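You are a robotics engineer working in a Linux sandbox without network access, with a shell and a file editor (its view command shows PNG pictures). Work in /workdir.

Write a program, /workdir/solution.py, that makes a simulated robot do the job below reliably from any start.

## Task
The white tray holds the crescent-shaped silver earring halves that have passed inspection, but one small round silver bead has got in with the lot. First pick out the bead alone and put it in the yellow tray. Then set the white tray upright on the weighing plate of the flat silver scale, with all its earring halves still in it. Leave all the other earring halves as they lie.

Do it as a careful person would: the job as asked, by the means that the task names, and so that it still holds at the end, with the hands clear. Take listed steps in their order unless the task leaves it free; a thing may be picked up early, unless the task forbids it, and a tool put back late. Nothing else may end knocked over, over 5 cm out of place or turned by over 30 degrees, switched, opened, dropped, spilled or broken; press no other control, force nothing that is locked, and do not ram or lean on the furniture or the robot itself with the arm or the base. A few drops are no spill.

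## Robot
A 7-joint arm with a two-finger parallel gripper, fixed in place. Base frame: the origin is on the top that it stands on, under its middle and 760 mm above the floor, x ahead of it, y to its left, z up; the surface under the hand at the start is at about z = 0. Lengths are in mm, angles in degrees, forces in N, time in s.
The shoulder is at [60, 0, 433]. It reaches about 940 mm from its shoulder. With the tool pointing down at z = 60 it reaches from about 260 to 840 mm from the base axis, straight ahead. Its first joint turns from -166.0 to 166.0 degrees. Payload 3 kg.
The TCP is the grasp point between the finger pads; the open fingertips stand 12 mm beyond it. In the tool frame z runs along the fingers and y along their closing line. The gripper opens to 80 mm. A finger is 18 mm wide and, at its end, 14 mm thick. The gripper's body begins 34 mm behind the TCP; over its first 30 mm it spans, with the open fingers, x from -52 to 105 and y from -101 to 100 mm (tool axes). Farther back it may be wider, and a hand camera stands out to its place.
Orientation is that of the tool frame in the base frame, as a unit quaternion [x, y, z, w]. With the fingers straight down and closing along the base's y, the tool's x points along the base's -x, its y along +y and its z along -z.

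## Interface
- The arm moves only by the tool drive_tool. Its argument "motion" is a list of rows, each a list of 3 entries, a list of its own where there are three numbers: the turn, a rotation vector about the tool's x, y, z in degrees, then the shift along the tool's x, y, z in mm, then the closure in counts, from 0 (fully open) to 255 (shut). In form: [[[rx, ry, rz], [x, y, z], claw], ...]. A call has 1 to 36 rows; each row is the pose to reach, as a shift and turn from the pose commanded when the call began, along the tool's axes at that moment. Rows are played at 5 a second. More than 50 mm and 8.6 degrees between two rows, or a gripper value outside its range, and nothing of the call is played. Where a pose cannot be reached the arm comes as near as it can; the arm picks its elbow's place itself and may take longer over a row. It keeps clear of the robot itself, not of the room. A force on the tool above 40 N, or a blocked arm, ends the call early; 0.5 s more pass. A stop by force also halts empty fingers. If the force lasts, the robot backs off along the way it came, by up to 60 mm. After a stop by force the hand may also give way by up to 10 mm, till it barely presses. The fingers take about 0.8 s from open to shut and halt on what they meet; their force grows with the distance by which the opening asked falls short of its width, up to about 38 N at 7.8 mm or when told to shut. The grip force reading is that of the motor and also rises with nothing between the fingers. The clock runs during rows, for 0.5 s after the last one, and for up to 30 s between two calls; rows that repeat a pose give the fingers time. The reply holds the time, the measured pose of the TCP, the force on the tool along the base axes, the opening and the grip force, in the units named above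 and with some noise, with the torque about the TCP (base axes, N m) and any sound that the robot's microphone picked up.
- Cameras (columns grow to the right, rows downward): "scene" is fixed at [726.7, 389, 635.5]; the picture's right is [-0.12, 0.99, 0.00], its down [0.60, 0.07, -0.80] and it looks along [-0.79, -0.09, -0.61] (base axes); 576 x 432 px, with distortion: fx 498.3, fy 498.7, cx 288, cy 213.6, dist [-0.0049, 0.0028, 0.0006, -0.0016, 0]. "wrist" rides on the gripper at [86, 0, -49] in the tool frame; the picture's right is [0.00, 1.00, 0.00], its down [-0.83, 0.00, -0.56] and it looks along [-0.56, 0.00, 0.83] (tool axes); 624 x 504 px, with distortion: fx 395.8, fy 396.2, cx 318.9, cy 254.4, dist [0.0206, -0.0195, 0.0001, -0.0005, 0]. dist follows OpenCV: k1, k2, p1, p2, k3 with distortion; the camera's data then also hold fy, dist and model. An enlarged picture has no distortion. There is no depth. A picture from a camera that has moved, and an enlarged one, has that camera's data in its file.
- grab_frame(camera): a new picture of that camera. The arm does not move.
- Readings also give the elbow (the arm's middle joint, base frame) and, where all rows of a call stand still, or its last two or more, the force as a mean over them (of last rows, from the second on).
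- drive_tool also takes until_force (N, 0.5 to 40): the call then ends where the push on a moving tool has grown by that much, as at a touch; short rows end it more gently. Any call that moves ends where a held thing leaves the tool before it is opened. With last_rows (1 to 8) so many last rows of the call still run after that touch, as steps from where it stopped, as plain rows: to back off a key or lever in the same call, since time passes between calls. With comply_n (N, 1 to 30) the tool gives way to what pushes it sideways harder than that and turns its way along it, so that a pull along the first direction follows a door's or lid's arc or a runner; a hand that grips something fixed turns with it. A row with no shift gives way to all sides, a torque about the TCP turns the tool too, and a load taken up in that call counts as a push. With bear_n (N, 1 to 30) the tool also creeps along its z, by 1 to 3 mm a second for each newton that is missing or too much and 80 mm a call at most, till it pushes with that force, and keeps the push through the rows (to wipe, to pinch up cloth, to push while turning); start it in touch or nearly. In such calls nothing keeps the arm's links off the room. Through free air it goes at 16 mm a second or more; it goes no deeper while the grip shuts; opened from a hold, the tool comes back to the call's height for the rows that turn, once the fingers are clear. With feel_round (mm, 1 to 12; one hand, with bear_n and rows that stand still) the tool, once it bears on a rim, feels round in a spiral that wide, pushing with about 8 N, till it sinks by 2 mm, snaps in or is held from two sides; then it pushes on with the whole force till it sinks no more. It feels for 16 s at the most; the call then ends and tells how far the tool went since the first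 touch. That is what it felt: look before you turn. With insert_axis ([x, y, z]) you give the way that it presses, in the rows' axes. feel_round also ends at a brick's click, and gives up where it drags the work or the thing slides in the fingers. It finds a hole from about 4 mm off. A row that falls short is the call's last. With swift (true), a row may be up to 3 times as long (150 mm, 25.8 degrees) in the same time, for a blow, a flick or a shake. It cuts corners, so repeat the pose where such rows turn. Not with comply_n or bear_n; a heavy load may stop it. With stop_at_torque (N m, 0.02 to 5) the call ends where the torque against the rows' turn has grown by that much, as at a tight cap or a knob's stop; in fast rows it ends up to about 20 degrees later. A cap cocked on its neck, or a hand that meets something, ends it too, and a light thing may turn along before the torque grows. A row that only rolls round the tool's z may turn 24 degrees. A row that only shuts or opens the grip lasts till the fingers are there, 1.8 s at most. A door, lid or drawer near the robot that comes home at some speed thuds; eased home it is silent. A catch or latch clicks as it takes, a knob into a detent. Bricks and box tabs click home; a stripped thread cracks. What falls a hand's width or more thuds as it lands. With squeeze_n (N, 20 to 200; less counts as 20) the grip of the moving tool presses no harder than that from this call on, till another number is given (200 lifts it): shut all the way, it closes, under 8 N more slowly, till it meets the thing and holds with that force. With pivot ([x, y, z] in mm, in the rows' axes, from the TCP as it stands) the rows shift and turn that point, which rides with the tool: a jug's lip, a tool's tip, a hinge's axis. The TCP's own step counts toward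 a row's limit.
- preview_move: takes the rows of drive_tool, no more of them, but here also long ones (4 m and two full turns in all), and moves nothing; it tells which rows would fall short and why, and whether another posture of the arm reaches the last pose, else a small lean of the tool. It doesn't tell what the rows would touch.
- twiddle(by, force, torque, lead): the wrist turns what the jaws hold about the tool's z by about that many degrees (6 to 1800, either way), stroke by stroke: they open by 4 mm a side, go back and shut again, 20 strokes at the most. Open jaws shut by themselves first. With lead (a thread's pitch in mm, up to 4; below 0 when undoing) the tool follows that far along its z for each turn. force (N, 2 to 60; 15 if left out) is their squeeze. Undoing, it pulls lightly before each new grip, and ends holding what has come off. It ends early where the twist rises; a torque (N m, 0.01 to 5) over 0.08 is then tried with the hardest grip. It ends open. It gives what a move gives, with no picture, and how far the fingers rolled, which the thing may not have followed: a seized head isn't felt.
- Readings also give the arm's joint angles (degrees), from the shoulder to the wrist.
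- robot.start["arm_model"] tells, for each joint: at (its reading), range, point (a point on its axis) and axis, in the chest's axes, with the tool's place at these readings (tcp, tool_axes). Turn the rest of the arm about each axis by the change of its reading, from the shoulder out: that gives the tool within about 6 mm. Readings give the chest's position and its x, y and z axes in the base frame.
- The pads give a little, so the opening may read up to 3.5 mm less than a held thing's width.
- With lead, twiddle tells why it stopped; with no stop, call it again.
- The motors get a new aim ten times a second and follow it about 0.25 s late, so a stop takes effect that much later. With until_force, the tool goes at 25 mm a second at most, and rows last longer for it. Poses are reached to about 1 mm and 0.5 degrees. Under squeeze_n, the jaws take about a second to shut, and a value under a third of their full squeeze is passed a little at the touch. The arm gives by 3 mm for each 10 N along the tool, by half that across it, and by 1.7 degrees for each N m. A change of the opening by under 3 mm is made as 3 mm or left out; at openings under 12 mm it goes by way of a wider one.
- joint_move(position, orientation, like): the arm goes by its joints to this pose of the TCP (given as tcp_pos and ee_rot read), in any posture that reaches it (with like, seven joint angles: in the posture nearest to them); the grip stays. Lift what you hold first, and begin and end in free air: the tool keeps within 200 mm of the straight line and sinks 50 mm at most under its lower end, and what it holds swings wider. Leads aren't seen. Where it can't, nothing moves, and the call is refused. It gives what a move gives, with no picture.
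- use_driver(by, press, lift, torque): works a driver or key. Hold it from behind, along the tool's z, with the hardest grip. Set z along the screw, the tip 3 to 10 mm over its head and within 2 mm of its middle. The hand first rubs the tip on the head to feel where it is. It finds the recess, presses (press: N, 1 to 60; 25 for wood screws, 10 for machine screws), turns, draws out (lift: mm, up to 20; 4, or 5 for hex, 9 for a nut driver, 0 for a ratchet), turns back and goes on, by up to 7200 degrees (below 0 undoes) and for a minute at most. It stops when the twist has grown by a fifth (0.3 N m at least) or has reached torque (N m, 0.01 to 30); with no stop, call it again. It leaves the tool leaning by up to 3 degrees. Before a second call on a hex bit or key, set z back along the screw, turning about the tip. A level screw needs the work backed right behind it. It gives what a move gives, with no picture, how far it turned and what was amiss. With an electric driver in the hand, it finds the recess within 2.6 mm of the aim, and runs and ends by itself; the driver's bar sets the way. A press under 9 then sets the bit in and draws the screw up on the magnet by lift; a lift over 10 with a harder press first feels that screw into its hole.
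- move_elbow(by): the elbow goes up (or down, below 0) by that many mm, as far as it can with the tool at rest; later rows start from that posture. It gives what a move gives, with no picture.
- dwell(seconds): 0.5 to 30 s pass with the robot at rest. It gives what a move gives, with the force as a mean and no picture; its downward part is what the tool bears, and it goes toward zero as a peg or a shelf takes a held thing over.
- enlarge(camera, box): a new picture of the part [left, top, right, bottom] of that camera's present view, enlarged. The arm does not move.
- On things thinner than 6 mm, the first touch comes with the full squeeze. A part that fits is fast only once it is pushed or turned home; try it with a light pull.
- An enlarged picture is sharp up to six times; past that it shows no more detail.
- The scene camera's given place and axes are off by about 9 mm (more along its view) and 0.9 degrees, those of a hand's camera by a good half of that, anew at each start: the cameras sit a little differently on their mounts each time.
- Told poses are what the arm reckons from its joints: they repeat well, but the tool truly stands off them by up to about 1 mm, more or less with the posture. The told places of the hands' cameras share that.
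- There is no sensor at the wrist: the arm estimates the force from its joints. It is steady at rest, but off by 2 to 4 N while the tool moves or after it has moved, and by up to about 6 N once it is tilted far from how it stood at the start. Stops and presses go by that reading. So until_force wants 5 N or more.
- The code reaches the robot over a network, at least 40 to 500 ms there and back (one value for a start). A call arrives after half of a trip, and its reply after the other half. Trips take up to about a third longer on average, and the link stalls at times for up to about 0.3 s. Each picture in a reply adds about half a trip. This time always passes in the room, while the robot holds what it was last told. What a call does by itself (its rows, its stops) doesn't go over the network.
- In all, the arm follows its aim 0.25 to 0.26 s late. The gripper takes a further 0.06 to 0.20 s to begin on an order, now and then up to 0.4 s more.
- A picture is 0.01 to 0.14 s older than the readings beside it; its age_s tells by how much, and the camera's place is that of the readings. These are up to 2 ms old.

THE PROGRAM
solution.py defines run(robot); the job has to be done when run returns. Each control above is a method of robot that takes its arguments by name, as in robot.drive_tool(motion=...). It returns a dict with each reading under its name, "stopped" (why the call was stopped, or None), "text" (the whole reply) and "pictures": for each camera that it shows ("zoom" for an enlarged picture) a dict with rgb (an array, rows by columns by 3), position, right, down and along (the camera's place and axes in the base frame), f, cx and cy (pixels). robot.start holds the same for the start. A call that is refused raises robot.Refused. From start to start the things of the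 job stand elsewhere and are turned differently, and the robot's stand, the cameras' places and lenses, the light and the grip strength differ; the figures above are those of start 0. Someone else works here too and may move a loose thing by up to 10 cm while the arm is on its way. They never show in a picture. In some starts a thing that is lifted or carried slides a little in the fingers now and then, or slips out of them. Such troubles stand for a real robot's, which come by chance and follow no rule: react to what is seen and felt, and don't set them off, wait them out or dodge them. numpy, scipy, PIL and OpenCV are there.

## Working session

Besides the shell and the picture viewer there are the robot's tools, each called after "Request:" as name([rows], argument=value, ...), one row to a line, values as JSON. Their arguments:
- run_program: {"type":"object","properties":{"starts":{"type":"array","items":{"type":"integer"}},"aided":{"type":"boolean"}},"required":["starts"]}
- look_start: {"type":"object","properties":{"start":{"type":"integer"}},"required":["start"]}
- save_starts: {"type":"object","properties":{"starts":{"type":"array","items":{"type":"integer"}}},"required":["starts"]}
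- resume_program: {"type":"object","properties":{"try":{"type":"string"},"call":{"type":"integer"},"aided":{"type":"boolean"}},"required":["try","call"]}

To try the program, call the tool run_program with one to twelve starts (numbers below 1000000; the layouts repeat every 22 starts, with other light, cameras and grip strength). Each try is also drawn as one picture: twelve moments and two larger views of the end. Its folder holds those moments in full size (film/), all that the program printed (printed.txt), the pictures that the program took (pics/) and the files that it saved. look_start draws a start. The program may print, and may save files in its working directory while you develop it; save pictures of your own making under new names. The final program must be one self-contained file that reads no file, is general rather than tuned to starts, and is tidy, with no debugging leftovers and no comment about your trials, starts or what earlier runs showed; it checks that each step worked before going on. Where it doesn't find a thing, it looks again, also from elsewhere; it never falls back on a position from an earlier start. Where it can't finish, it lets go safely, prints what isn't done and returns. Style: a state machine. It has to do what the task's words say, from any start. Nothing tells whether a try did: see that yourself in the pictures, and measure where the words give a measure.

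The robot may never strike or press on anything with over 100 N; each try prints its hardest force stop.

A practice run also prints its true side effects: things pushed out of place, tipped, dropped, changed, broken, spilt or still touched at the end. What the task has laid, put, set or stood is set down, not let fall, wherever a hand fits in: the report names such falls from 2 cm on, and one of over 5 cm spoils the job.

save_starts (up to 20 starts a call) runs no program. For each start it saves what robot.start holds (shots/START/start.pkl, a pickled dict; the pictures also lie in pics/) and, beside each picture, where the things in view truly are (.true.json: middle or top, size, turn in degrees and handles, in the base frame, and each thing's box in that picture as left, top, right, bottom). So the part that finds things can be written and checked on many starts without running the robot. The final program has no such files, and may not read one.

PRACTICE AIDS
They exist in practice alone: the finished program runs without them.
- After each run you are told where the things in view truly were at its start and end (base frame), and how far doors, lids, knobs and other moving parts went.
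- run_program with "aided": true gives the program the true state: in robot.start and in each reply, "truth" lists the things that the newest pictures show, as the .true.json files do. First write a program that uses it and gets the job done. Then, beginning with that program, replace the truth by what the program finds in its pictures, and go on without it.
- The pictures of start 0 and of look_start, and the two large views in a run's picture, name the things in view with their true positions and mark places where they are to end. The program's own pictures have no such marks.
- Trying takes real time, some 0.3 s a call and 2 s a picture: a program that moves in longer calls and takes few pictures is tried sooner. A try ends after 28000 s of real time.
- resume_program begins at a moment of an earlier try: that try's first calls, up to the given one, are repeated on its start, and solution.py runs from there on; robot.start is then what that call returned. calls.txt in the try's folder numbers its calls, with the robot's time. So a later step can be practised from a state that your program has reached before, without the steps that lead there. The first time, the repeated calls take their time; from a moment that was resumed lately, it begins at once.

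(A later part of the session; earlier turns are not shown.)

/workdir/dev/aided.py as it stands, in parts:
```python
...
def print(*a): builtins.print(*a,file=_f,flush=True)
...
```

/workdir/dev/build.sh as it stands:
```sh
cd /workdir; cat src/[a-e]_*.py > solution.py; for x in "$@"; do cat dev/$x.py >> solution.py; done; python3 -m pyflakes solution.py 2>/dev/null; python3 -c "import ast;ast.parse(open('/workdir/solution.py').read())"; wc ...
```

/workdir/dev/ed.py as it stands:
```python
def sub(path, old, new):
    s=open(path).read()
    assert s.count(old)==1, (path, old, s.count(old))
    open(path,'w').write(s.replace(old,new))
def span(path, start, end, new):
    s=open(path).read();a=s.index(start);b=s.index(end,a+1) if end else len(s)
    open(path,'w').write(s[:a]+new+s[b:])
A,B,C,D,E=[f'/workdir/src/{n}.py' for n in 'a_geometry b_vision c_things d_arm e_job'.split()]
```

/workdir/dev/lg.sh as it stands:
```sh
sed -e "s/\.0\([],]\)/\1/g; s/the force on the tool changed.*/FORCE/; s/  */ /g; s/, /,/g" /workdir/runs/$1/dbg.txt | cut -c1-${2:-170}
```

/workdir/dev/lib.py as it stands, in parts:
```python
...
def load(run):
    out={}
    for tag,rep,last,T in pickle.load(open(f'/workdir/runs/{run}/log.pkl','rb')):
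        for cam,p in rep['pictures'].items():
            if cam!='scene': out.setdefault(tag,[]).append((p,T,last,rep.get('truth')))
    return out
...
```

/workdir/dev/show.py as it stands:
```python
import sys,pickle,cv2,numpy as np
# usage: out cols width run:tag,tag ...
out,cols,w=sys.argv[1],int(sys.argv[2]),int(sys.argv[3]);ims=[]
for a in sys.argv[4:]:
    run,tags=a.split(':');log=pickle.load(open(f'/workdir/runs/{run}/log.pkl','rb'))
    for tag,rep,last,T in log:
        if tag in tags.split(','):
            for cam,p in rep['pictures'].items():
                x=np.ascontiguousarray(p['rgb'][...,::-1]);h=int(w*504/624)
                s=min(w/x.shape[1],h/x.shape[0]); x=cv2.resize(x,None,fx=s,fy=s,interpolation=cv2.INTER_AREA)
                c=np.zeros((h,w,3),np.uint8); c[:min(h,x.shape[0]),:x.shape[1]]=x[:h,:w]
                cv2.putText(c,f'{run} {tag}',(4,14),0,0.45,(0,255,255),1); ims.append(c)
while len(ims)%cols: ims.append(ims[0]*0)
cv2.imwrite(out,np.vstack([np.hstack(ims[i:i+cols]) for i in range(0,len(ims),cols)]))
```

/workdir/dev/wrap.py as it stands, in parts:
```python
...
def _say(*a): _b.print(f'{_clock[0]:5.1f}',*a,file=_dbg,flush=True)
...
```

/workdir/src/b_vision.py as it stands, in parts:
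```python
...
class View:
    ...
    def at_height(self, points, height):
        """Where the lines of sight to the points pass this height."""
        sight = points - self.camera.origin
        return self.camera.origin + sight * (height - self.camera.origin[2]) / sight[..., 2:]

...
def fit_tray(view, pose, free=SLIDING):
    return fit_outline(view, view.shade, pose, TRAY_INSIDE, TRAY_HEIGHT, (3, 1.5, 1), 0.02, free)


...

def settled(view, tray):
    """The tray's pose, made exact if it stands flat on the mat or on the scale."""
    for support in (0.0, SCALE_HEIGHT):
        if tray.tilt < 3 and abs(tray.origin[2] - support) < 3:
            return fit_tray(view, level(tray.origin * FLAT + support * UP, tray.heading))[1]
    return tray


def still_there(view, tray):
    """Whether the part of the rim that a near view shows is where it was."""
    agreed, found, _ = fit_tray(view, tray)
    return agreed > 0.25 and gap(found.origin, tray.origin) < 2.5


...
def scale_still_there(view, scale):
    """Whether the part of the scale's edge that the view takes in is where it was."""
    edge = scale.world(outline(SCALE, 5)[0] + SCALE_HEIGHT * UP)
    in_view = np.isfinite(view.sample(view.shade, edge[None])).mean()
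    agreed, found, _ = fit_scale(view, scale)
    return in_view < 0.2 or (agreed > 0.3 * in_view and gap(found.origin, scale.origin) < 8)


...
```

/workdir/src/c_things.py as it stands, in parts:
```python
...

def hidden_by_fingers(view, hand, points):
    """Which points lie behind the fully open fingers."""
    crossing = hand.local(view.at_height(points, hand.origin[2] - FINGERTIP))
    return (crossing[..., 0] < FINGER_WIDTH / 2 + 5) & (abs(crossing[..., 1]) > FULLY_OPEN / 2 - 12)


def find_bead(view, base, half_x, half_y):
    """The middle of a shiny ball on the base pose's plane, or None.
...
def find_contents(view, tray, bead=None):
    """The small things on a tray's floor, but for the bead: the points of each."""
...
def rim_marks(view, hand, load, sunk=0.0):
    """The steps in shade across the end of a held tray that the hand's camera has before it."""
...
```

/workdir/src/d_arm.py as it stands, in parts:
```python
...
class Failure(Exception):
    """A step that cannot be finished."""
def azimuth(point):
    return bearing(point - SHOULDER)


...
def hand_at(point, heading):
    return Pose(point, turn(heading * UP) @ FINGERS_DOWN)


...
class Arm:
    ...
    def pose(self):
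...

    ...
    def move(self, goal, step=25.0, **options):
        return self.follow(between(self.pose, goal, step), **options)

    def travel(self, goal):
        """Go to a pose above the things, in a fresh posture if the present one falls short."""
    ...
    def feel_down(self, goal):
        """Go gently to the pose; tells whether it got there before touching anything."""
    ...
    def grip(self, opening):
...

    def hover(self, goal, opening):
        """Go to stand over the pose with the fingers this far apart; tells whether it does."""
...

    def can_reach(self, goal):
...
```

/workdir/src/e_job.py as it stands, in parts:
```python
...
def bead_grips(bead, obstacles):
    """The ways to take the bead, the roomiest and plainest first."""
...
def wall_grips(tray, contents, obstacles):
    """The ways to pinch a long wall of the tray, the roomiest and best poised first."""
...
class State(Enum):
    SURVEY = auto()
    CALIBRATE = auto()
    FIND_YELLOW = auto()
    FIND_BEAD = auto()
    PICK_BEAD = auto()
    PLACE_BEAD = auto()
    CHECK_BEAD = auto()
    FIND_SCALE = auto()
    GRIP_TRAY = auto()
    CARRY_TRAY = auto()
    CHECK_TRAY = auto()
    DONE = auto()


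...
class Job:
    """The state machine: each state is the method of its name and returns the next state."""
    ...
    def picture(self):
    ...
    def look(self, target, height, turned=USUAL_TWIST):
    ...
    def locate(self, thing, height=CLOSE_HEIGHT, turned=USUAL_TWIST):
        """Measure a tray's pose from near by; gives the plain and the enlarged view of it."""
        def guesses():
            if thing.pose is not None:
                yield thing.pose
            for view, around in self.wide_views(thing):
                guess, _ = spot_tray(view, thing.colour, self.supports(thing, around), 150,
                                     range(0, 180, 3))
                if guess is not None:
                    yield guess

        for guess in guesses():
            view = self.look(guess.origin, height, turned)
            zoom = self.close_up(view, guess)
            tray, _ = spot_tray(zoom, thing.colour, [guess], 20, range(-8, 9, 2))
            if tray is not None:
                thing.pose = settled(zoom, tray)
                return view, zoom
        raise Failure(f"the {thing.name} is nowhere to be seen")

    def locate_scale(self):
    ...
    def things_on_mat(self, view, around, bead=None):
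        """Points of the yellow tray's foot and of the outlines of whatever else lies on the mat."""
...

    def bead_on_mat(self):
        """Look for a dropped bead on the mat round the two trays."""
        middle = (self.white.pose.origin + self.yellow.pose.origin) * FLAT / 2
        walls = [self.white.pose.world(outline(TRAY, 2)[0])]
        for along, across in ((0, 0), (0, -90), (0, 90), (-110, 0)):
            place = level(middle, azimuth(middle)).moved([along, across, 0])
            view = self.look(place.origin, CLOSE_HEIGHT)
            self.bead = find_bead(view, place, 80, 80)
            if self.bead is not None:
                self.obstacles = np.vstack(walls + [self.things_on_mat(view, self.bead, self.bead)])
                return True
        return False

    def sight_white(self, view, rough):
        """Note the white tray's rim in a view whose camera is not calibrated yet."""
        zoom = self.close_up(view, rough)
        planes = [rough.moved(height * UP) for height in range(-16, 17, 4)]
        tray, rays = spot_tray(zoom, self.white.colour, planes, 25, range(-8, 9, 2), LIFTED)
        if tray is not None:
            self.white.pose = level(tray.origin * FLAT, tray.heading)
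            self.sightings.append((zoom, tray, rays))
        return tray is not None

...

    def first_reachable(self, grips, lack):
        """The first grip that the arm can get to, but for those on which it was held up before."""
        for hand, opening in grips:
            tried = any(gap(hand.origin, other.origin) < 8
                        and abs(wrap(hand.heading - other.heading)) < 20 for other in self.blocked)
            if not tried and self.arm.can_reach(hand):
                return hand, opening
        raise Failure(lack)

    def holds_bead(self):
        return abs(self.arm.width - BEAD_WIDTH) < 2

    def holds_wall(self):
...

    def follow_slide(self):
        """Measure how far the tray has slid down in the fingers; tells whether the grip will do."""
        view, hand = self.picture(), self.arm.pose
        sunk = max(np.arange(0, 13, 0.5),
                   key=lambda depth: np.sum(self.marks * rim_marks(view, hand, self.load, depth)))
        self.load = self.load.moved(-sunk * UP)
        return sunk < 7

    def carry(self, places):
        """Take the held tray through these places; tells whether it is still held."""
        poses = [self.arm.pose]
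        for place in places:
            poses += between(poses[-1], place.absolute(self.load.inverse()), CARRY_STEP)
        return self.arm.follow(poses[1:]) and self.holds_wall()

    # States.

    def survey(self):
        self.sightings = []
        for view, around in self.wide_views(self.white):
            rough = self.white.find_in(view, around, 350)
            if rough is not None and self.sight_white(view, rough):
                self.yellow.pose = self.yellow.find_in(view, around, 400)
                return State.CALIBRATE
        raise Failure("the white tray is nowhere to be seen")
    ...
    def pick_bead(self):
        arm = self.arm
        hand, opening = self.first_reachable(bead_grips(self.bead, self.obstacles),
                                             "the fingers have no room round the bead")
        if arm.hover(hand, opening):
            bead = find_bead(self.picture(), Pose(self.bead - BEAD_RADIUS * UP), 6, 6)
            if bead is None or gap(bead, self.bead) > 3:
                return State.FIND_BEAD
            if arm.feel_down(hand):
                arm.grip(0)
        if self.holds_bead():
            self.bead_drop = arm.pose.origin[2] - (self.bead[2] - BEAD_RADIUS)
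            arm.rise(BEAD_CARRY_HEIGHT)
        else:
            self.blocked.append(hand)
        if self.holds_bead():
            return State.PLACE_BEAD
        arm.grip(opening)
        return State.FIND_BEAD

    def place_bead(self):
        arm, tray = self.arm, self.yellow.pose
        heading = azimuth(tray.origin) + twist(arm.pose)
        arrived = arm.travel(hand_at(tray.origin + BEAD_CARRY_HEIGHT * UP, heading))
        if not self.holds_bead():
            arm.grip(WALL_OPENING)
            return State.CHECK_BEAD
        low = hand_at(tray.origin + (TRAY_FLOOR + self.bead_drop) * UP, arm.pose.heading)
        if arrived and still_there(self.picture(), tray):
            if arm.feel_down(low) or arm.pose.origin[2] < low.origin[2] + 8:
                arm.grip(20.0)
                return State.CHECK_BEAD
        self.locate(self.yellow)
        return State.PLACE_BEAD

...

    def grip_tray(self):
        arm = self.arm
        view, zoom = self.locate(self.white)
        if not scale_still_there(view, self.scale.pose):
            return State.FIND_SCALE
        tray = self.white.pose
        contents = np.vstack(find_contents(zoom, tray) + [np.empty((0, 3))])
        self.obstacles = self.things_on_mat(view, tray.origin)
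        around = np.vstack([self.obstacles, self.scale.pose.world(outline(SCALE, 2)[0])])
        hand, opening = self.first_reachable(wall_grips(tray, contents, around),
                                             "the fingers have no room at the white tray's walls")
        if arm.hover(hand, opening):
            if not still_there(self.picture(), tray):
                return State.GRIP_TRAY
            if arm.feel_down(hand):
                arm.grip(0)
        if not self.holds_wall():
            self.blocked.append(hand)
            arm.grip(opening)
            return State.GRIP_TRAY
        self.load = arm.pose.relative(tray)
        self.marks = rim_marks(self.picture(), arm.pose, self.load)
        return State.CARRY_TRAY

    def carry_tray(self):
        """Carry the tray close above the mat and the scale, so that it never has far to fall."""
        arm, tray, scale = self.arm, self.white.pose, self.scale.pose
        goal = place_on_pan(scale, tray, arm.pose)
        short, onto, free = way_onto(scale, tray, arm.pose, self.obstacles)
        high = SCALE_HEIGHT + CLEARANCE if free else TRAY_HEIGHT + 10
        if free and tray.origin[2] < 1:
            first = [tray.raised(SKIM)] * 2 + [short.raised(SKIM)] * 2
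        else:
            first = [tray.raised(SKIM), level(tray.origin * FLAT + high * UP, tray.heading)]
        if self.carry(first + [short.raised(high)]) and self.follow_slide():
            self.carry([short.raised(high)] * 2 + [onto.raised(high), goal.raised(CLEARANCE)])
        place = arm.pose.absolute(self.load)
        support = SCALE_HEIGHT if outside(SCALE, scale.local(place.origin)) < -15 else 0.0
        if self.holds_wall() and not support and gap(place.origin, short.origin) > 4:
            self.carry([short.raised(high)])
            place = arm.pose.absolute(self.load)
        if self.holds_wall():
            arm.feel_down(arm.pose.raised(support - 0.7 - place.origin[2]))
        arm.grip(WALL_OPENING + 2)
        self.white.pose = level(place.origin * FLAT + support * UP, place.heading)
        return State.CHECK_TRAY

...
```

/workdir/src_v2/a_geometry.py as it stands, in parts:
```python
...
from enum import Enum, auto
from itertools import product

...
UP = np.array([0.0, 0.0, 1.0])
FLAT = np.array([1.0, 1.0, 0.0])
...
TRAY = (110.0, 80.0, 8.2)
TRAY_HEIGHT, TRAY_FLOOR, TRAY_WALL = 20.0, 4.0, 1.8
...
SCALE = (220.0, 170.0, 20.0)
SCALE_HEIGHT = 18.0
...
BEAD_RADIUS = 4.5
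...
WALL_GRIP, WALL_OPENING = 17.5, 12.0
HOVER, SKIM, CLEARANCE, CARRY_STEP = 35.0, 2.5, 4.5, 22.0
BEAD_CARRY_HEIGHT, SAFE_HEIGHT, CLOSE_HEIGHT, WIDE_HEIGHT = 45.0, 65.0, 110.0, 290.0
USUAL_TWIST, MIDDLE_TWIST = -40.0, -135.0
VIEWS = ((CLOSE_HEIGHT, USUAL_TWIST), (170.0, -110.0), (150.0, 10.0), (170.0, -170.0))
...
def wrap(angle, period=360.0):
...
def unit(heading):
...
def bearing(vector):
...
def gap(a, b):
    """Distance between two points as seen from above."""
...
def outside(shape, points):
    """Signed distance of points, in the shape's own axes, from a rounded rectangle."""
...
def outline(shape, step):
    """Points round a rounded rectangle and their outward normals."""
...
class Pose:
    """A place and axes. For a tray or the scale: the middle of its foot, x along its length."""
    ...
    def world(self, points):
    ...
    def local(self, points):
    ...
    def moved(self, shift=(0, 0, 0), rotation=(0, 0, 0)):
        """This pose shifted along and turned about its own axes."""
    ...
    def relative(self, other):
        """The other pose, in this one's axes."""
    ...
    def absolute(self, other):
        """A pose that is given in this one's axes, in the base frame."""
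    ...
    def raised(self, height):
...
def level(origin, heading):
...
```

View /tmp/a.png

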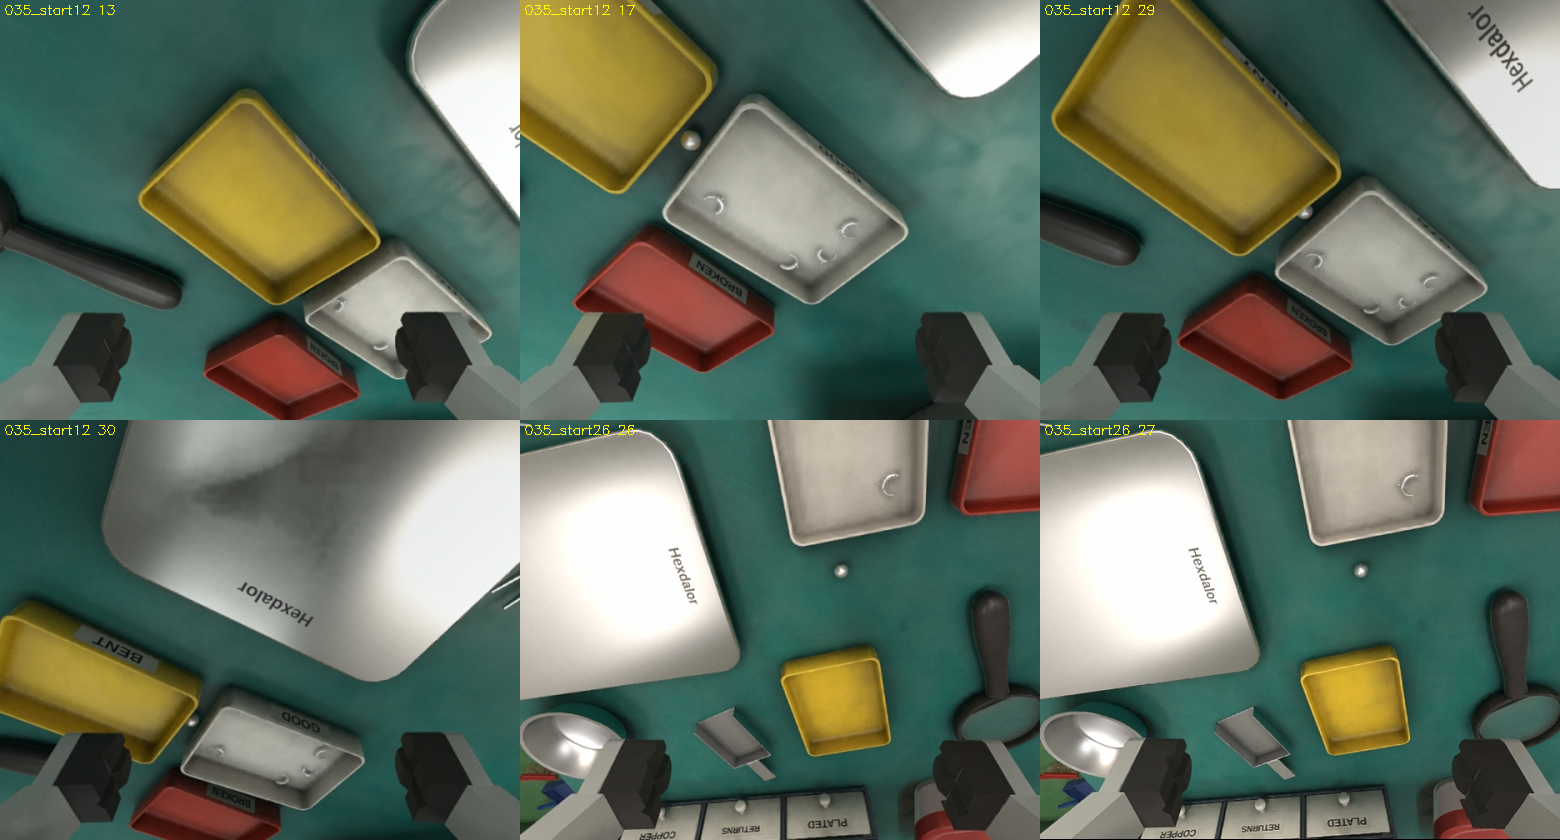

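```bash
cd /workdir && python3 - <<'EOF'
exec(open('/workdir/dev/ed.py').read())
sub(A,'from itertools import product','from itertools import chain, cycle, product')
sub(A,'HOVER, SKIM, CLEARANCE, CARRY_STEP = 35.0, 2.5, 4.5, 22.0','HOVER, SKIM, CLEARANCE, CARRY_STEP, ASIDE = 35.0, 2.5, 4.5, 22.0, 20.0')
sub(E,'''        for guess in guesses():
            view = self.look(guess.origin, height, turned)
''','''        for guess, way in zip(guesses(), chain([(height, turned)], cycle(VIEWS))):
            view = self.look(guess.origin, *way)
''')
span(E,'    def bead_on_mat(self):','    def sight_white','''    def bead_on_mat(self):
        """Look for a dropped bead along the gap between the two trays, and round them."""
        white, yellow = self.white.pose, self.yellow.pose
        middle = level((white.origin + yellow.origin) * FLAT / 2,
                       bearing(yellow.origin - white.origin))
        along_gap = wrap(middle.heading + 90 - azimuth(middle.origin) - USUAL_TWIST, 180)
        for turned, shift in product((along_gap, 0), ((0, 0), (0, -90), (0, 90), (-110, 0))):
            place = middle.moved([*shift, 0])
            view = self.look(place.origin, CLOSE_HEIGHT, USUAL_TWIST + turned)
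            self.bead = find_bead(view, place, 80, 80)
            if self.bead is not None:
                self.obstacles = np.vstack([white.world(outline(TRAY, 2)[0]),
                                            self.things_on_mat(view, self.bead, self.bead)])
                return True
        return False

''')
span(E,'    def first_reachable','    def holds_bead','''    def first_reachable(self, grips):
        """The first grip that the arm can get to, but for those on which it was held up before."""
        for hand, opening in grips:
            tried = any(gap(hand.origin, other.origin) < 8
                        and abs(wrap(hand.heading - other.heading)) < 20 for other in self.blocked)
            if not tried and self.arm.can_reach(hand):
                return hand, opening
        return None, None

''')
sub(E,'''    def follow_slide(self):''','''    def take_tray(self, view, zoom):
        """Pinch a wall of the white tray that the two views show; tells whether it is held."""
        arm, tray = self.arm, self.white.pose
        contents = np.vstack(find_contents(zoom, tray) + [np.empty((0, 3))])
        self.obstacles = self.things_on_mat(view, tray.origin)
        around = np.vstack([self.obstacles, self.scale.pose.world(outline(SCALE, 2)[0])])
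        hand, opening = self.first_reachable(wall_grips(tray, contents, around))
        if hand is None:
            raise Failure("the fingers have no room at the white tray's walls")
        if arm.hover(hand, opening):
            if not still_there(self.picture(), tray):
                return False
            if arm.feel_down(hand):
                arm.grip(0)
        if not self.holds_wall():
            self.blocked.append(hand)
            arm.grip(opening)
            return False
        self.load = arm.pose.relative(tray)
        self.marks = rim_marks(self.picture(), arm.pose, self.load)
        return True

    def follow_slide(self):''')
sub(E,'''    # States.
''','''    def set_down(self, support):
        """Lower the held tray on to what lies at this height under it, and let go."""
        arm = self.arm
        place = arm.pose.absolute(self.load)
        if self.holds_wall():
            arm.feel_down(arm.pose.raised(support - 0.7 - place.origin[2]))
        arm.grip(WALL_OPENING + 2)
        self.white.pose = level(place.origin * FLAT + support * UP, place.heading)

    # States.
''')
sub(E,'''        hand, opening = self.first_reachable(bead_grips(self.bead, self.obstacles),
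                                             "the fingers have no room round the bead")
''','''        hand, opening = self.first_reachable(bead_grips(self.bead, self.obstacles))
        if hand is None:
            return State.MAKE_ROOM
''')
sub(E,'''    def place_bead(self):''','''    def make_room(self):
        """Shift the white tray away from a dropped bead that lies too close beside it."""
        if not 0 < outside(TRAY, self.white.pose.local(self.bead)) < ASIDE:
            raise Failure("the fingers have no room round the bead")
        self.locate_scale()
        if self.take_tray(*self.locate(self.white)):
            tray = self.white.pose
            aside = Pose(tray.origin + ASIDE * unit(bearing(tray.origin - self.bead)), tray.axes)
            if outside(TRAY, aside.local(self.obstacles)).min() < 1:
                raise Failure("the white tray cannot be shifted away from the bead")
            self.carry([tray.raised(SKIM), aside.raised(SKIM)])
            self.set_down(0.0)
        return State.FIND_BEAD

    def place_bead(self):''')
sub(E,'''    PLACE_BEAD = auto()
''','''    MAKE_ROOM = auto()
    PLACE_BEAD = auto()
''')
span(E,'    def grip_tray(self):','    def carry_tray','''    def grip_tray(self):
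        view, zoom = self.locate(self.white)
        if not scale_still_there(view, self.scale.pose):
            return State.FIND_SCALE
        return State.CARRY_TRAY if self.take_tray(view, zoom) else State.GRIP_TRAY

''')
sub(E,'''            self.carry([short.raised(high)])
            place = arm.pose.absolute(self.load)
        if self.holds_wall():
            arm.feel_down(arm.pose.raised(support - 0.7 - place.origin[2]))
        arm.grip(WALL_OPENING + 2)
        self.white.pose = level(place.origin * FLAT + support * UP, place.heading)
        return State.CHECK_TRAY''','''            self.carry([short.raised(high)])
        self.set_down(support)
        return State.CHECK_TRAY''')
EOF
awk 'length > 100 {print FILENAME": "FNR": "length": "$0}' src/*.py; sh dev/build.sh wrap fault_bead
```

```text
1192 solution.py
```

Request:
run_program(starts=[12,26,11], aided=true)

```text
start 12: the program ran to its end; ended at 176 s after 97 calls; force stops 0; side effects: none; picture: runs/036_start12/film.png
truly, at the start (base frame, mm): silver bead middle [304.0, 216.0, 9.0], turned 45.0 degrees; bent parts tray middle [389.0, 304.0, 10.0], turned 43.0 degrees; good parts tray middle [304.0, 212.0, 10.0], turned 48.0 degrees; bench scale pan top [482.0, 132.0, 18.0], turned 47.0 degrees; broken parts tray middle [230.0, 286.0, 10.0], turned 41.0 degrees; magnifying glass middle [364.0, 442.0, 9.0], turned 60.0 degrees; set-aside earring half middle [308.0, 253.0, 5.0], turned -95.0 degrees; set-aside earring half middle [270.0, 189.0, 5.0], turned 115.0 degrees; set-aside earring half middle [289.0, 175.0, 5.0], turned 45.0 degrees
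truly, at the end (base frame, mm): silver bead middle [457.0, 344.0, 9.0], turned 45.0 degrees; bent parts tray middle [461.0, 348.0, 10.0], turned 43.0 degrees; good parts tray middle [482.0, 132.0, 28.0], turned 47.0 degrees; bench scale pan top [482.0, 132.0, 18.0], turned 47.0 degrees; bench scale tare button middle [595.0, 102.0, 19.0], slid to -0.0 (shut 0.0, open 2.0); steel weighing dish middle [640.0, 180.0, 15.0], turned 45.0 degrees; set-aside earring half middle [466.0, 95.0, 23.0], turned 44.0 degrees; bench scale middle [495.0, 120.0, 9.0], turned 47.0 degrees; set-aside earring half middle [487.0, 173.0, 23.0], turned -96.0 degrees; set-aside earring half middle [447.0, 110.0, 23.0], turned 113.0 degrees; set-aside earring half middle [442.0, 134.0, 23.0], turned -167.0 degrees; rose drawer middle [769.0, 351.0, 178.0], slid to 0.0 (shut 0.0, open 105.0); tweezers leaf middle [439.0, 12.0, 4.0], turned to -0.0 degrees (shut 0.0, open 6.0); steel tweezers middle [430.0, 15.0, 4.0], turned 123.0 degrees; rings drawer middle [769.0, 351.0, 126.0], slid to 0.0 (shut 0.0, open 105.0); bent drawer middle [702.0, 419.0, 178.0], slid to 0.0 (shut 0.0, open 105.0)
truly, parts that move: recast drawer slides from 0 (shut) to 105 (open) mm: 0 at the start, 0 to 0 on the way, 0 at the end; bent drawer slides from 0 (shut) to 105 (open) mm: 0 at the start, 0 to 0 on the way, 0 at the end; samples drawer slides from 0 (shut) to 105 (open) mm: 0 at the start, 0 to 0 on the way, 0 at the end; beads drawer slides from 0 (shut) to 105 (open) mm: 0 at the start, 0 to 0 on the way, 0 at the end; rose drawer slides from 0 (shut) to 105 (open) mm: 0 at the start, 0 to 0 on the way, 0 at the end; bench scale tare button slides from 0 (shut) to 2 (open) mm: -0 at the start, -0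 to -0 on the way, -0 at the end; tweezers leaf turns from 0 (shut) to 6 (open) degrees: -0 at the start, -0 to -0 on the way, -0 at the end; gold drawer slides from 0 (shut) to 105 (open) mm: 0 at the start, 0 to 0 on the way, 0 at the end
Done.

start 26: the program ran to its end; ended at 134 s after 97 calls; force stops 0; side effects: none; picture: runs/036_start26/film.png
truly, at the start (base frame, mm): silver bead middle [181.0, -198.0, 9.0], turned -45.0 degrees; bent parts tray middle [273.0, -314.0, 10.0], turned 143.0 degrees; good parts tray middle [177.0, -198.0, 10.0], turned -42.0 degrees; bench scale pan top [97.0, -376.0, 18.0], turned -43.0 degrees; magnifying glass middle [407.0, -258.0, 9.0], turned -30.0 degrees; lid middle [548.0, -413.0, 51.0], turned -41.0 degrees; samples drawer middle [451.0, -528.0, 126.0], slid to 0.0 (shut 0.0, open 105.0); broken parts tray middle [251.0, -124.0, 10.0], turned -49.0 degrees; packing box middle [548.0, -413.0, 26.0], turned -41.0 degrees; gold drawer middle [451.0, -528.0, 74.0], slid to 0.0 (shut 0.0, open 105.0); parts shovel middle [283.0, -466.0, 7.0], turned -113.0 degrees; plated drawer middle [451.0, -528.0, 22.0], slid to 0.0 (shut 0.0, open 105.0); small parts chest middle [386.0, -598.0, 108.0], turned -135.0 degrees; bench scale middle [85.0, -389.0, 9.0], turned -43.0 degrees
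truly, at the end (base frame, mm): silver bead middle [272.0, -312.0, 9.0], turned -51.0 degrees; bent parts tray middle [273.0, -314.0, 10.0], turned 143.0 degrees; good parts tray middle [99.0, -378.0, 28.0], turned -133.0 degrees; bench scale pan top [97.0, -376.0, 18.0], turned -43.0 degrees; bench scale tare button middle [67.0, -489.0, 19.0], slid to -0.0 (shut 0.0, open 2.0); set-aside earring half middle [94.0, -419.0, 23.0], turned 84.0 degrees; bench scale middle [85.0, -389.0, 9.0], turned -43.0 degrees; steel weighing dish middle [145.0, -534.0, 15.0], turned -45.0 degrees; set-aside earring half middle [139.0, -380.0, 23.0], turned 14.0 degrees; set-aside earring half middle [115.0, -342.0, 23.0], turned -136.0 degrees; set-aside earring half middle [133.0, -356.0, 23.0], turned -66.0 degrees; tweezers leaf middle [-23.0, -333.0, 4.0], turned to -0.0 degrees (shut 0.0, open 6.0); steel tweezers middle [-20.0, -323.0, 4.0], turned 33.0 degrees; rings drawer middle [317.0, -663.0, 126.0], slid to 0.0 (shut 0.0, open 105.0); rejected broken earring half middle [-116.0, -258.0, 1.0], turned 155.0 degrees; parts shovel middle [283.0, -466.0, 7.0], turned -113.0 degrees
truly, parts that move: samples drawer slides from 0 (shut) to 105 (open) mm: 0 at the start, 0 to 0 on the way, 0 at the end; gold drawer slides from 0 (shut) to 105 (open) mm: 0 at the start, 0 to 0 on the way, 0 at the end; plated drawer slides from 0 (shut) to 105 (open) mm: 0 at the start, 0 to 0 on the way, 0 at the end; bench scale tare button slides from 0 (shut) to 2 (open) mm: -0 at the start, -0 to -0 on the way, -0 at the end; tweezers leaf turns from 0 (shut) to 6 (open) degrees: -0 at the start, -0 to -0 on the way, -0 at the end; black drawer slides from 0 (shut) to 105 (open) mm: 0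 at the start, 0 to 0 on the way, 0 at the end; returns drawer slides from 0 (shut) to 105 (open) mm: 0 at the start, 0 to 0 on the way, 0 at the end; seconds drawer slides from 0 (shut) to 105 (open) mm: 0 at the start, 0 to 0 on the way, 0 at the end
Done.

start 11: the program ran to its end; ended at 564 s after 268 calls; force stops 0; side effects: none; picture: runs/036_start11/film.png
truly, at the start (base frame, mm): silver bead middle [269.0, 181.0, 9.0], turned 45.0 degrees; bent parts tray middle [354.0, 269.0, 10.0], turned 43.0 degrees; good parts tray middle [269.0, 177.0, 10.0], turned 48.0 degrees; bench scale pan top [446.0, 97.0, 18.0], turned 47.0 degrees; broken parts tray middle [195.0, 251.0, 10.0], turned 41.0 degrees; magnifying glass middle [329.0, 407.0, 9.0], turned 60.0 degrees; set-aside earring half middle [272.0, 218.0, 5.0], turned -95.0 degrees; set-aside earring half middle [228.0, 177.0, 5.0], turned -165.0 degrees; set-aside earring half middle [234.0, 154.0, 5.0], turned 115.0 degrees; set-aside earring half middle [253.0, 140.0, 5.0], turned 45.0 degrees; recast drawer middle [599.0, 451.0, 178.0], slid to 0.0 (shut 0.0, open 105.0); samples drawer middle [599.0, 451.0, 126.0], slid to 0.0 (shut 0.0, open 105.0); lid middle [484.0, 548.0, 51.0], turned 49.0 degrees; parts shovel middle [536.0, 283.0, 7.0], turned -23.0 degrees; bent drawer middle [666.0, 383.0, 178.0], slid to 0.0 (shut 0.0, open 105.0); packing box middle [484.0, 548.0, 26.0], turned 49.0 degrees
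truly, at the end (base frame, mm): silver bead middle [312.0, 223.0, 5.0], turned 44.0 degrees; bent parts tray middle [354.0, 269.0, 10.0], turned 43.0 degrees; good parts tray middle [259.0, 168.0, 10.0], turned 48.0 degrees; bench scale pan top [446.0, 97.0, 18.0], turned 47.0 degrees; set-aside earring half middle [263.0, 209.0, 5.0], turned -95.0 degrees; set-aside earring half middle [219.0, 169.0, 5.0], turned -165.0 degrees; set-aside earring half middle [244.0, 131.0, 5.0], turned 45.0 degrees; set-aside earring half middle [225.0, 145.0, 5.0], turned 115.0 degrees; broken parts tray middle [195.0, 251.0, 10.0], turned 41.0 degrees; bench scale middle [460.0, 85.0, 9.0], turned 47.0 degrees; magnifying glass middle [329.0, 407.0, 9.0], turned 60.0 degrees; parts shovel middle [536.0, 283.0, 7.0], turned -23.0 degrees; tweezers leaf middle [404.0, -23.0, 4.0], turned to -0.0 degrees (shut 0.0, open 6.0); steel tweezers middle [394.0, -20.0, 4.0], turned 123.0 degrees; bench scale tare button middle [560.0, 66.0, 19.0], slid to -0.0 (shut 0.0, open 2.0); steel weighing dish middle [605.0, 145.0, 15.0], turned 45.0 degrees
truly, parts that move: recast drawer slides from 0 (shut) to 105 (open) mm: 0 at the start, 0 to 0 on the way, 0 at the end; samples drawer slides from 0 (shut) to 105 (open) mm: 0 at the start, 0 to 0 on the way, 0 at the end; bent drawer slides from 0 (shut) to 105 (open) mm: 0 at the start, 0 to 0 on the way, 0 at the end; rose drawer slides from 0 (shut) to 105 (open) mm: 0 at the start, 0 to 0 on the way, 0 at the end; rings drawer slides from 0 (shut) to 105 (open) mm: 0 at the start, 0 to 0 on the way, 0 at the end; seconds drawer slides from 0 (shut) to 105 (open) mm: 0 at the start, 0 to 0 on the way, 0 at the end; beads drawer slides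 from 0 (shut) to 105 (open) mm: 0 at the start, 0 to 0 on the way, 0 at the end; copper drawer slides from 0 (shut) to 105 (open) mm: 0 at the start, 0 to 0 on the way, 0 at the end
Stopped: the step FIND_BEAD keeps going wrong.
Not done: the bead is not in the yellow tray; the white tray is not on the scale.
```

```bash
cd /workdir && sh dev/lg.sh 036_start11 170 | sed -n '/FAULT/,$p' | grep -E "State\.|can_reach|preview|feel_down|find_bead \[|FORCE|things_on|still_there" | head -60; sh dev/lg.sh 036_start11 130 | sed -n '/make_room/,$p' | grep -n -B3 -A14 -m1 "find_bead \["; echo; sh dev/lg.sh 036_start12 170 | sed -n '/FAULT/,$p' | grep -E "State\.|can_reach|preview|feel_down|FORCE"
```

```text
 48.9 place_bead State.CHECK_BEAD 
 56.6 check_bead State.FIND_BEAD 
 93.7 find_bead [310.7,223,4.5] [1.1s]
 93.7 things_on_mat [1803] 
 93.7 find_bead State.PICK_BEAD [3.4s]
 93.7 pick_bead State.MAKE_ROOM 
104.3 things_on_mat [1928] 
104.3 can_reach True 
110.7 still_there True 
113.8 feel_down True 
119.3 feel_down True 
121.0 make_room State.FIND_BEAD [1.2s]
205.1 find_bead [310.9,223.2,4.5] [1.1s]
205.1 things_on_mat [1614] 
205.1 find_bead State.PICK_BEAD [24.7s]
205.1 can_reach True 
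210.8 pick_bead State.FIND_BEAD 
293.4 find_bead [310.9,223.2,4.5] [1.1s]
293.4 things_on_mat [1729] 
293.4 find_bead State.PICK_BEAD [24.7s]
293.4 can_reach True 
299.0 pick_bead State.FIND_BEAD 
380.8 find_bead [311.4,222.8,4.5] [1.2s]
380.8 things_on_mat [1801] 
380.8 find_bead State.PICK_BEAD [24.3s]
380.8 can_reach True 
386.6 pick_bead State.FIND_BEAD 
468.4 find_bead [311,223.1,4.5] [1.1s]
468.4 things_on_mat [1793] 
468.4 find_bead State.PICK_BEAD [24.4s]
468.4 can_reach True 
474.1 pick_bead State.FIND_BEAD 
555.8 find_bead [311.2,223.2,4.5] [1.1s]
555.8 things_on_mat [1804] 
555.8 find_bead State.PICK_BEAD [24.1s]
555.8 can_reach True 
561.5 pick_bead State.FIND_BEAD 
61-201.8 find_bead None 
62-205.1 drive 5 [321.5,203,110.1] -47 [34,19,-4,162,-31,-2,-72] Fz 0.2 w 80.0 
63-205.1 pic 59 W [259,168,10] 48.0 0 B [312,223,5]
64:205.1 find_bead [310.9,223.2,4.5] [1.1s]
65-205.1 things_on_mat [1614] 
66-205.1 find_bead State.PICK_BEAD [24.7s]
67-205.1 can_reach True 
68-210.8 drive 13 [306.7,219.4,48.4] 41 [53,38,-22,151,-63,-15,-123] Fz 1.7 w 21.0 
69-210.8 pic 60 W [259,168,10] 48.0 0 B [312,223,5]
70-210.8 find_bead None 
71-210.8 pick_bead State.FIND_BEAD 
72-212.9 drive 3 [306.5,219.8,64.8] 41 [48,33,-18,153,-66,-10,-123] Fz 0.1 w 21.0 
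73-215.2 drive 7 [283.6,169.7,110.4] -3 [46,20,-21,168,-52,-9,-100] Fz -0.9 w 80.0 
74-215.2 pic 61 W [259,168,10] 48.0 0 B [312,223,5]
75-215.2 pic 62 W [259,168,10] 48.0 0 B [312,223,5]
76-215.2 spot_tray (P(259.2,168,0.4 h47.8 t0.3) [136]) 
77-215.2 settled P(258.8,168,0.0 h47.8 t0.0) 
78-215.2 find_bead None 

 48.0 place_bead State.CHECK_BEAD 
 64.6 check_bead State.FIND_BEAD [1.8s]
104.7 find_bead State.PICK_BEAD [3.3s]
104.7 can_reach True 
114.6 feel_down True 
118.3 pick_bead State.PLACE_BEAD 
123.5 feel_down True 
125.3 place_bead State.CHECK_BEAD 
129.8 check_bead State.FIND_SCALE 
136.5 find_scale State.GRIP_TRAY 
141.0 can_reach True 
151.2 feel_down True 
153.1 grip_tray State.CARRY_TRAY 
161.9 drive 2 [454.3,158.4,39.5] -133 [27,38,0,142,26,0,-45] Fz 2.3 w 2.3 stopped in row 2: FORCE
163.4 drive 2 [454.4,158.4,39.5] -133 [27,38,0,142,26,0,-45] Fz 1.4 w 2.3 stopped in row 2: FORCE
163.4 feel_down False 
165.2 carry_tray State.CHECK_TRAY 
175.1 check_tray State.DONE 
```

```bash
cd /workdir && sh dev/lg.sh 036_start11 110 | sed -n '/make_room/,$p' | grep -v " pic " | head -42
```

```text
121.0 make_room State.FIND_BEAD [1.2s]
122.8 drive 5 [230.3,193.3,64.3] -132 [48,32,2,170,2,-22,-1] Fz 0.3 w 14.4 
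127.5 drive 19 [284.4,169.5,110.3] -3 [48,20,-24,166,-58,-10,-95] Fz -0.9 w 80.0 
127.5 spot_tray (P(259.3,167.8,0.4 h47.8 t0.3) [136]) 
127.5 settled P(258.9,167.8,0.0 h47.8 t0.0) 
127.5 find_bead None 
132.3 drive 12 [334.2,136.6,170.4] -83 [3,1,23,172,-1,7,-70] Fz 0.8 w 80.0 
132.3 spot_tray (P(259,167.9,-0.0 h47.7 t0.3) [136]) 
132.3 settled P(259,168,0.0 h47.6 t0.0) 
132.3 find_bead None 
138.6 drive 20 [289.8,204.3,149.5] 52 [-1,10,30,167,-46,7,-157] Fz 0.5 w 80.0 
138.6 spot_tray (P(259.3,167.7,0.6 h47.8 t0.1) [136]) 
138.6 settled P(259,167.4,0.0 h47.8 t0.0) 
138.6 find_bead None 
146.1 drive 26 [304.4,184.1,169.9] -133 [19,1,17,172,-3,7,-8] Fz 0.1 w 80.0 
146.1 spot_tray (None [95]) 
151.5 drive 17 [402,167.6,289.5] -14 [29,-14,-3,158,-1,36,-140] Fz 0.0 w 80.0 
151.5 spot_tray (P(255.9,167.7,-5.9 h47.9 t0.7) [130]) [5.0s]
159.6 drive 8 [279.7,169.9,104.1] -2 [40,19,-3,172,-4,-11,-137] Fz 1.0 w 80.0 
159.6 spot_tray (None [85]) 
159.6 find_by_colour (0.88 P(365.2,308,0.0 h42.0 t0.0)) 
159.6 find_by_colour (0.85 P(618.2,195.2,0.0 h126.0 t0.0)) 
166.4 drive 17 [773.6,192.4,309.7] -5 [16,41,-1,76,1,63,-161] Fz -1.5 w 80.0 
166.4 spot_tray (None [39]) [5.0s]
175.1 drive 11 [507.4,376.1,312.1] 20 [31,15,9,118,-3,48,-158] Fz 0.2 w 80.0 
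175.1 spot_tray (None [95]) [5.0s]
182.9 drive 7 [405.6,220.1,309.8] 12 [26,-12,7,152,2,40,-161] Fz -1.0 w 80.0 
182.9 spot_tray (P(255.2,166.6,-7.2 h47.9 t0.3) [122]) [5.0s]
192.2 drive 14 [331.5,137.7,162.8] -83 [15,3,10,172,-4,5,-67] Fz -1.1 w 80.0 
192.2 spot_tray (P(259.1,167.9,-0.2 h47.7 t0.3) [136]) 
192.2 settled P(259.2,167.9,0.0 h47.6 t0.0) 
192.2 find_bead None 
197.1 drive 13 [375.3,269.1,110.4] 1 [20,25,13,148,-36,9,-113] Fz 0.5 w 80.0 
197.1 spot_tray (P(353.3,268.1,0.5 h42.9 t0.1) [136]) 
197.1 settled P(352.9,268.1,0.0 h42.9 t0.0) 
197.1 find_bead None 
201.8 drive 12 [376.6,211,169.5] -76 [19,9,12,159,-7,13,-65] Fz 0.5 w 80.0 
201.8 spot_tray (P(353.1,268.2,0.1 h42.9 t0.2) [136]) 
201.8 settled P(353,268.2,0.0 h42.8 t0.0) 
201.8 find_bead None 
205.1 drive 5 [321.5,203,110.1] -47 [34,19,-4,162,-31,-2,-72] Fz 0.2 w 80.0 
205.1 find_bead [310.9,223.2,4.5] [1.1s]
```

```bash
cd /workdir && python3 dev/show.py /tmp/a.png 2 520 036_start11:59,60
```

```text
(no output)
```

View /tmp/a.png

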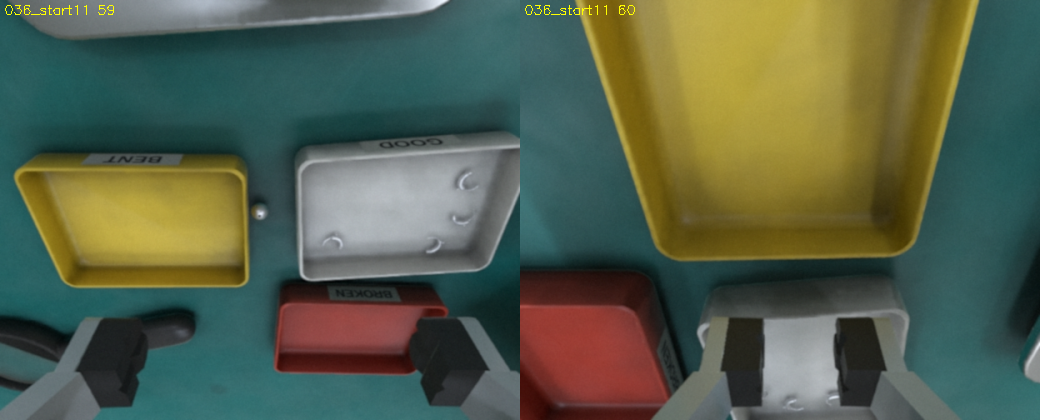

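```bash
cd /workdir && python3 - <<'EOF'
exec(open('/workdir/dev/ed.py').read())
span(B,'def settled(view, tray):','def still_there','''def settled(view, tray):
    """The tray's pose, made exact if it stands flat on the mat or on the scale."""
    if tray.tilt > 3:
        return tray
    support = 0.0 if tray.origin[2] < SCALE_HEIGHT / 2 else SCALE_HEIGHT
    rim = view.at_height(tray.world(TRAY_HEIGHT * UP), support + TRAY_HEIGHT)
    return fit_tray(view, level(rim - TRAY_HEIGHT * UP, tray.heading))[1]


''')
sub(C,'''def hidden_by_fingers''','''def behind_wall(view, tray, bead):
    """Whether a wall of the tray hides the bead, wholly or in part."""
    sight = np.linspace(bead, view.at_height(bead, TRAY_HEIGHT + 2 * BEAD_RADIUS), 30)
    return abs(outside(TRAY, tray.local(sight))).min() < 2


def hidden_by_fingers''')
sub(E,'''                if guess is not None:
                    yield guess
''','''                if guess is not None:
                    yield settled(view, guess)
''')
sub(E,'''    def sight_white(self''','''    def bead_still_there(self):
        """Check on the bead from close above it, or else on the tray whose wall hides it."""
        view = self.picture()
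        for tray in (self.white.pose, self.yellow.pose):
            if behind_wall(view, tray, self.bead):
                return still_there(view, tray)
        bead = find_bead(view, Pose(self.bead - BEAD_RADIUS * UP), 6, 6)
        return bead is not None and gap(bead, self.bead) < 3

    def sight_white(self''')
sub(E,'''            bead = find_bead(self.picture(), Pose(self.bead - BEAD_RADIUS * UP), 6, 6)
            if bead is None or gap(bead, self.bead) > 3:
                return State.FIND_BEAD
''','''            if not self.bead_still_there():
                return State.FIND_BEAD
''')
EOF
cat > dev/fault_wall.py <<'EOF'

_pb=Job.place_bead;_once=[]
def _pb2(s):
    # put the bead back into the white tray next to a wall, then forget about it
    if not _once:
        _once.append(1)
        W=s.white.pose
        out=unit(azimuth(W.origin))
        sx=np.sign(W.axes[:,0]@out); sy=np.sign(W.axes[:,1]@unit(azimuth(W.origin)-90))
        spot=W.world(np.array(SPOT,float)*[sx,sy,1])
        s.arm.travel(hand_at(spot+45*UP,s.arm.pose.heading))
        s.arm.move(hand_at(spot+(20+13)*UP,s.arm.pose.heading))
        s.arm.grip(14)
        _say('FAULT injected')
        return State.FIND_BEAD
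    return _pb(s)
Job.place_bead=_pb2
EOF
cat >> dev/fault_wall.py <<'EOF'
import random
SPOT=None
_run0=run
def run(robot):
    global SPOT
    k=int(abs(robot.start['tcp_pos'][0]))%3
    SPOT=[(47,8,0),(15,32,0),(40,27,0)][k]
    _say('spot',SPOT)
    _run0(robot)
EOF
awk 'length > 100 {print FILENAME": "FNR": "length": "$0}' src/*.py; sh dev/build.sh wrap fault_bead
```

```text
1207 solution.py
```

Request:
run_program(starts=[11], aided=true)

```text
start 11: the program ran to its end; ended at 166 s after 99 calls; force stops 0; side effects: none; picture: runs/037_start11/film.png
truly, at the start (base frame, mm): silver bead middle [269.0, 181.0, 9.0], turned 45.0 degrees; bent parts tray middle [354.0, 269.0, 10.0], turned 43.0 degrees; good parts tray middle [269.0, 177.0, 10.0], turned 48.0 degrees; bench scale pan top [446.0, 97.0, 18.0], turned 47.0 degrees; broken parts tray middle [195.0, 251.0, 10.0], turned 41.0 degrees; magnifying glass middle [329.0, 407.0, 9.0], turned 60.0 degrees; set-aside earring half middle [272.0, 218.0, 5.0], turned -95.0 degrees; set-aside earring half middle [228.0, 177.0, 5.0], turned -165.0 degrees; set-aside earring half middle [234.0, 154.0, 5.0], turned 115.0 degrees; set-aside earring half middle [253.0, 140.0, 5.0], turned 45.0 degrees; recast drawer middle [599.0, 451.0, 178.0], slid to 0.0 (shut 0.0, open 105.0); samples drawer middle [599.0, 451.0, 126.0], slid to 0.0 (shut 0.0, open 105.0); lid middle [484.0, 548.0, 51.0], turned 49.0 degrees; parts shovel middle [536.0, 283.0, 7.0], turned -23.0 degrees; bent drawer middle [666.0, 383.0, 178.0], slid to 0.0 (shut 0.0, open 105.0); packing box middle [484.0, 548.0, 26.0], turned 49.0 degrees
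truly, at the end (base frame, mm): silver bead middle [407.0, 317.0, 9.0], turned 47.0 degrees; bent parts tray middle [410.0, 322.0, 10.0], turned 44.0 degrees; good parts tray middle [447.0, 98.0, 28.0], turned 47.0 degrees; bench scale pan top [446.0, 97.0, 18.0], turned 47.0 degrees; bench scale tare button middle [560.0, 66.0, 19.0], slid to -0.0 (shut 0.0, open 2.0); steel weighing dish middle [605.0, 145.0, 15.0], turned 45.0 degrees; set-aside earring half middle [431.0, 61.0, 23.0], turned 44.0 degrees; bench scale middle [460.0, 85.0, 9.0], turned 47.0 degrees; set-aside earring half middle [452.0, 138.0, 23.0], turned -96.0 degrees; set-aside earring half middle [413.0, 75.0, 23.0], turned 113.0 degrees; set-aside earring half middle [407.0, 99.0, 23.0], turned -166.0 degrees; tweezers leaf middle [404.0, -23.0, 4.0], turned to -0.0 degrees (shut 0.0, open 6.0); steel tweezers middle [394.0, -20.0, 4.0], turned 123.0 degrees; parts shovel middle [536.0, 283.0, 7.0], turned -23.0 degrees; seconds drawer middle [734.0, 316.0, 74.0], slid to 0.0 (shut 0.0, open 105.0); beads drawer middle [666.0, 383.0, 126.0], slid to 0.0 (shut 0.0, open 105.0)
truly, parts that move: recast drawer slides from 0 (shut) to 105 (open) mm: 0 at the start, 0 to 0 on the way, 0 at the end; samples drawer slides from 0 (shut) to 105 (open) mm: 0 at the start, 0 to 0 on the way, 0 at the end; bent drawer slides from 0 (shut) to 105 (open) mm: 0 at the start, 0 to 0 on the way, 0 at the end; rose drawer slides from 0 (shut) to 105 (open) mm: 0 at the start, 0 to 0 on the way, 0 at the end; rings drawer slides from 0 (shut) to 105 (open) mm: 0 at the start, 0 to 0 on the way, 0 at the end; seconds drawer slides from 0 (shut) to 105 (open) mm: 0 at the start, 0 to 0 on the way, 0 at the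 end; beads drawer slides from 0 (shut) to 105 (open) mm: 0 at the start, 0 to 0 on the way, 0 at the end; copper drawer slides from 0 (shut) to 105 (open) mm: 0 at the start, 0 to 0 on the way, 0 at the end
Done.
```

```bash
cd /workdir && sh dev/build.sh wrap fault_wall; python3 - <<'EOF'
import pickle,glob
for s in range(0,24):
    try:
        d=pickle.load(open(f'/workdir/shots/{s}/start.pkl','rb'));print(s,int(abs(d['tcp_pos'][0]))%3,end='; ')
    except Exception as e: pass
EOF
```

```text
1221 solution.py
0 1; 1 0; 2 1; 3 2; 4 0; 5 2; 6 2; 7 0; 8 1; 9 1; 10 1; 11 0; 12 1; 13 0; 14 0; 15 0; 16 1; 17 0; 18 1; 19 0; 20 2; 21 2; 22 0; 23 1; 
```

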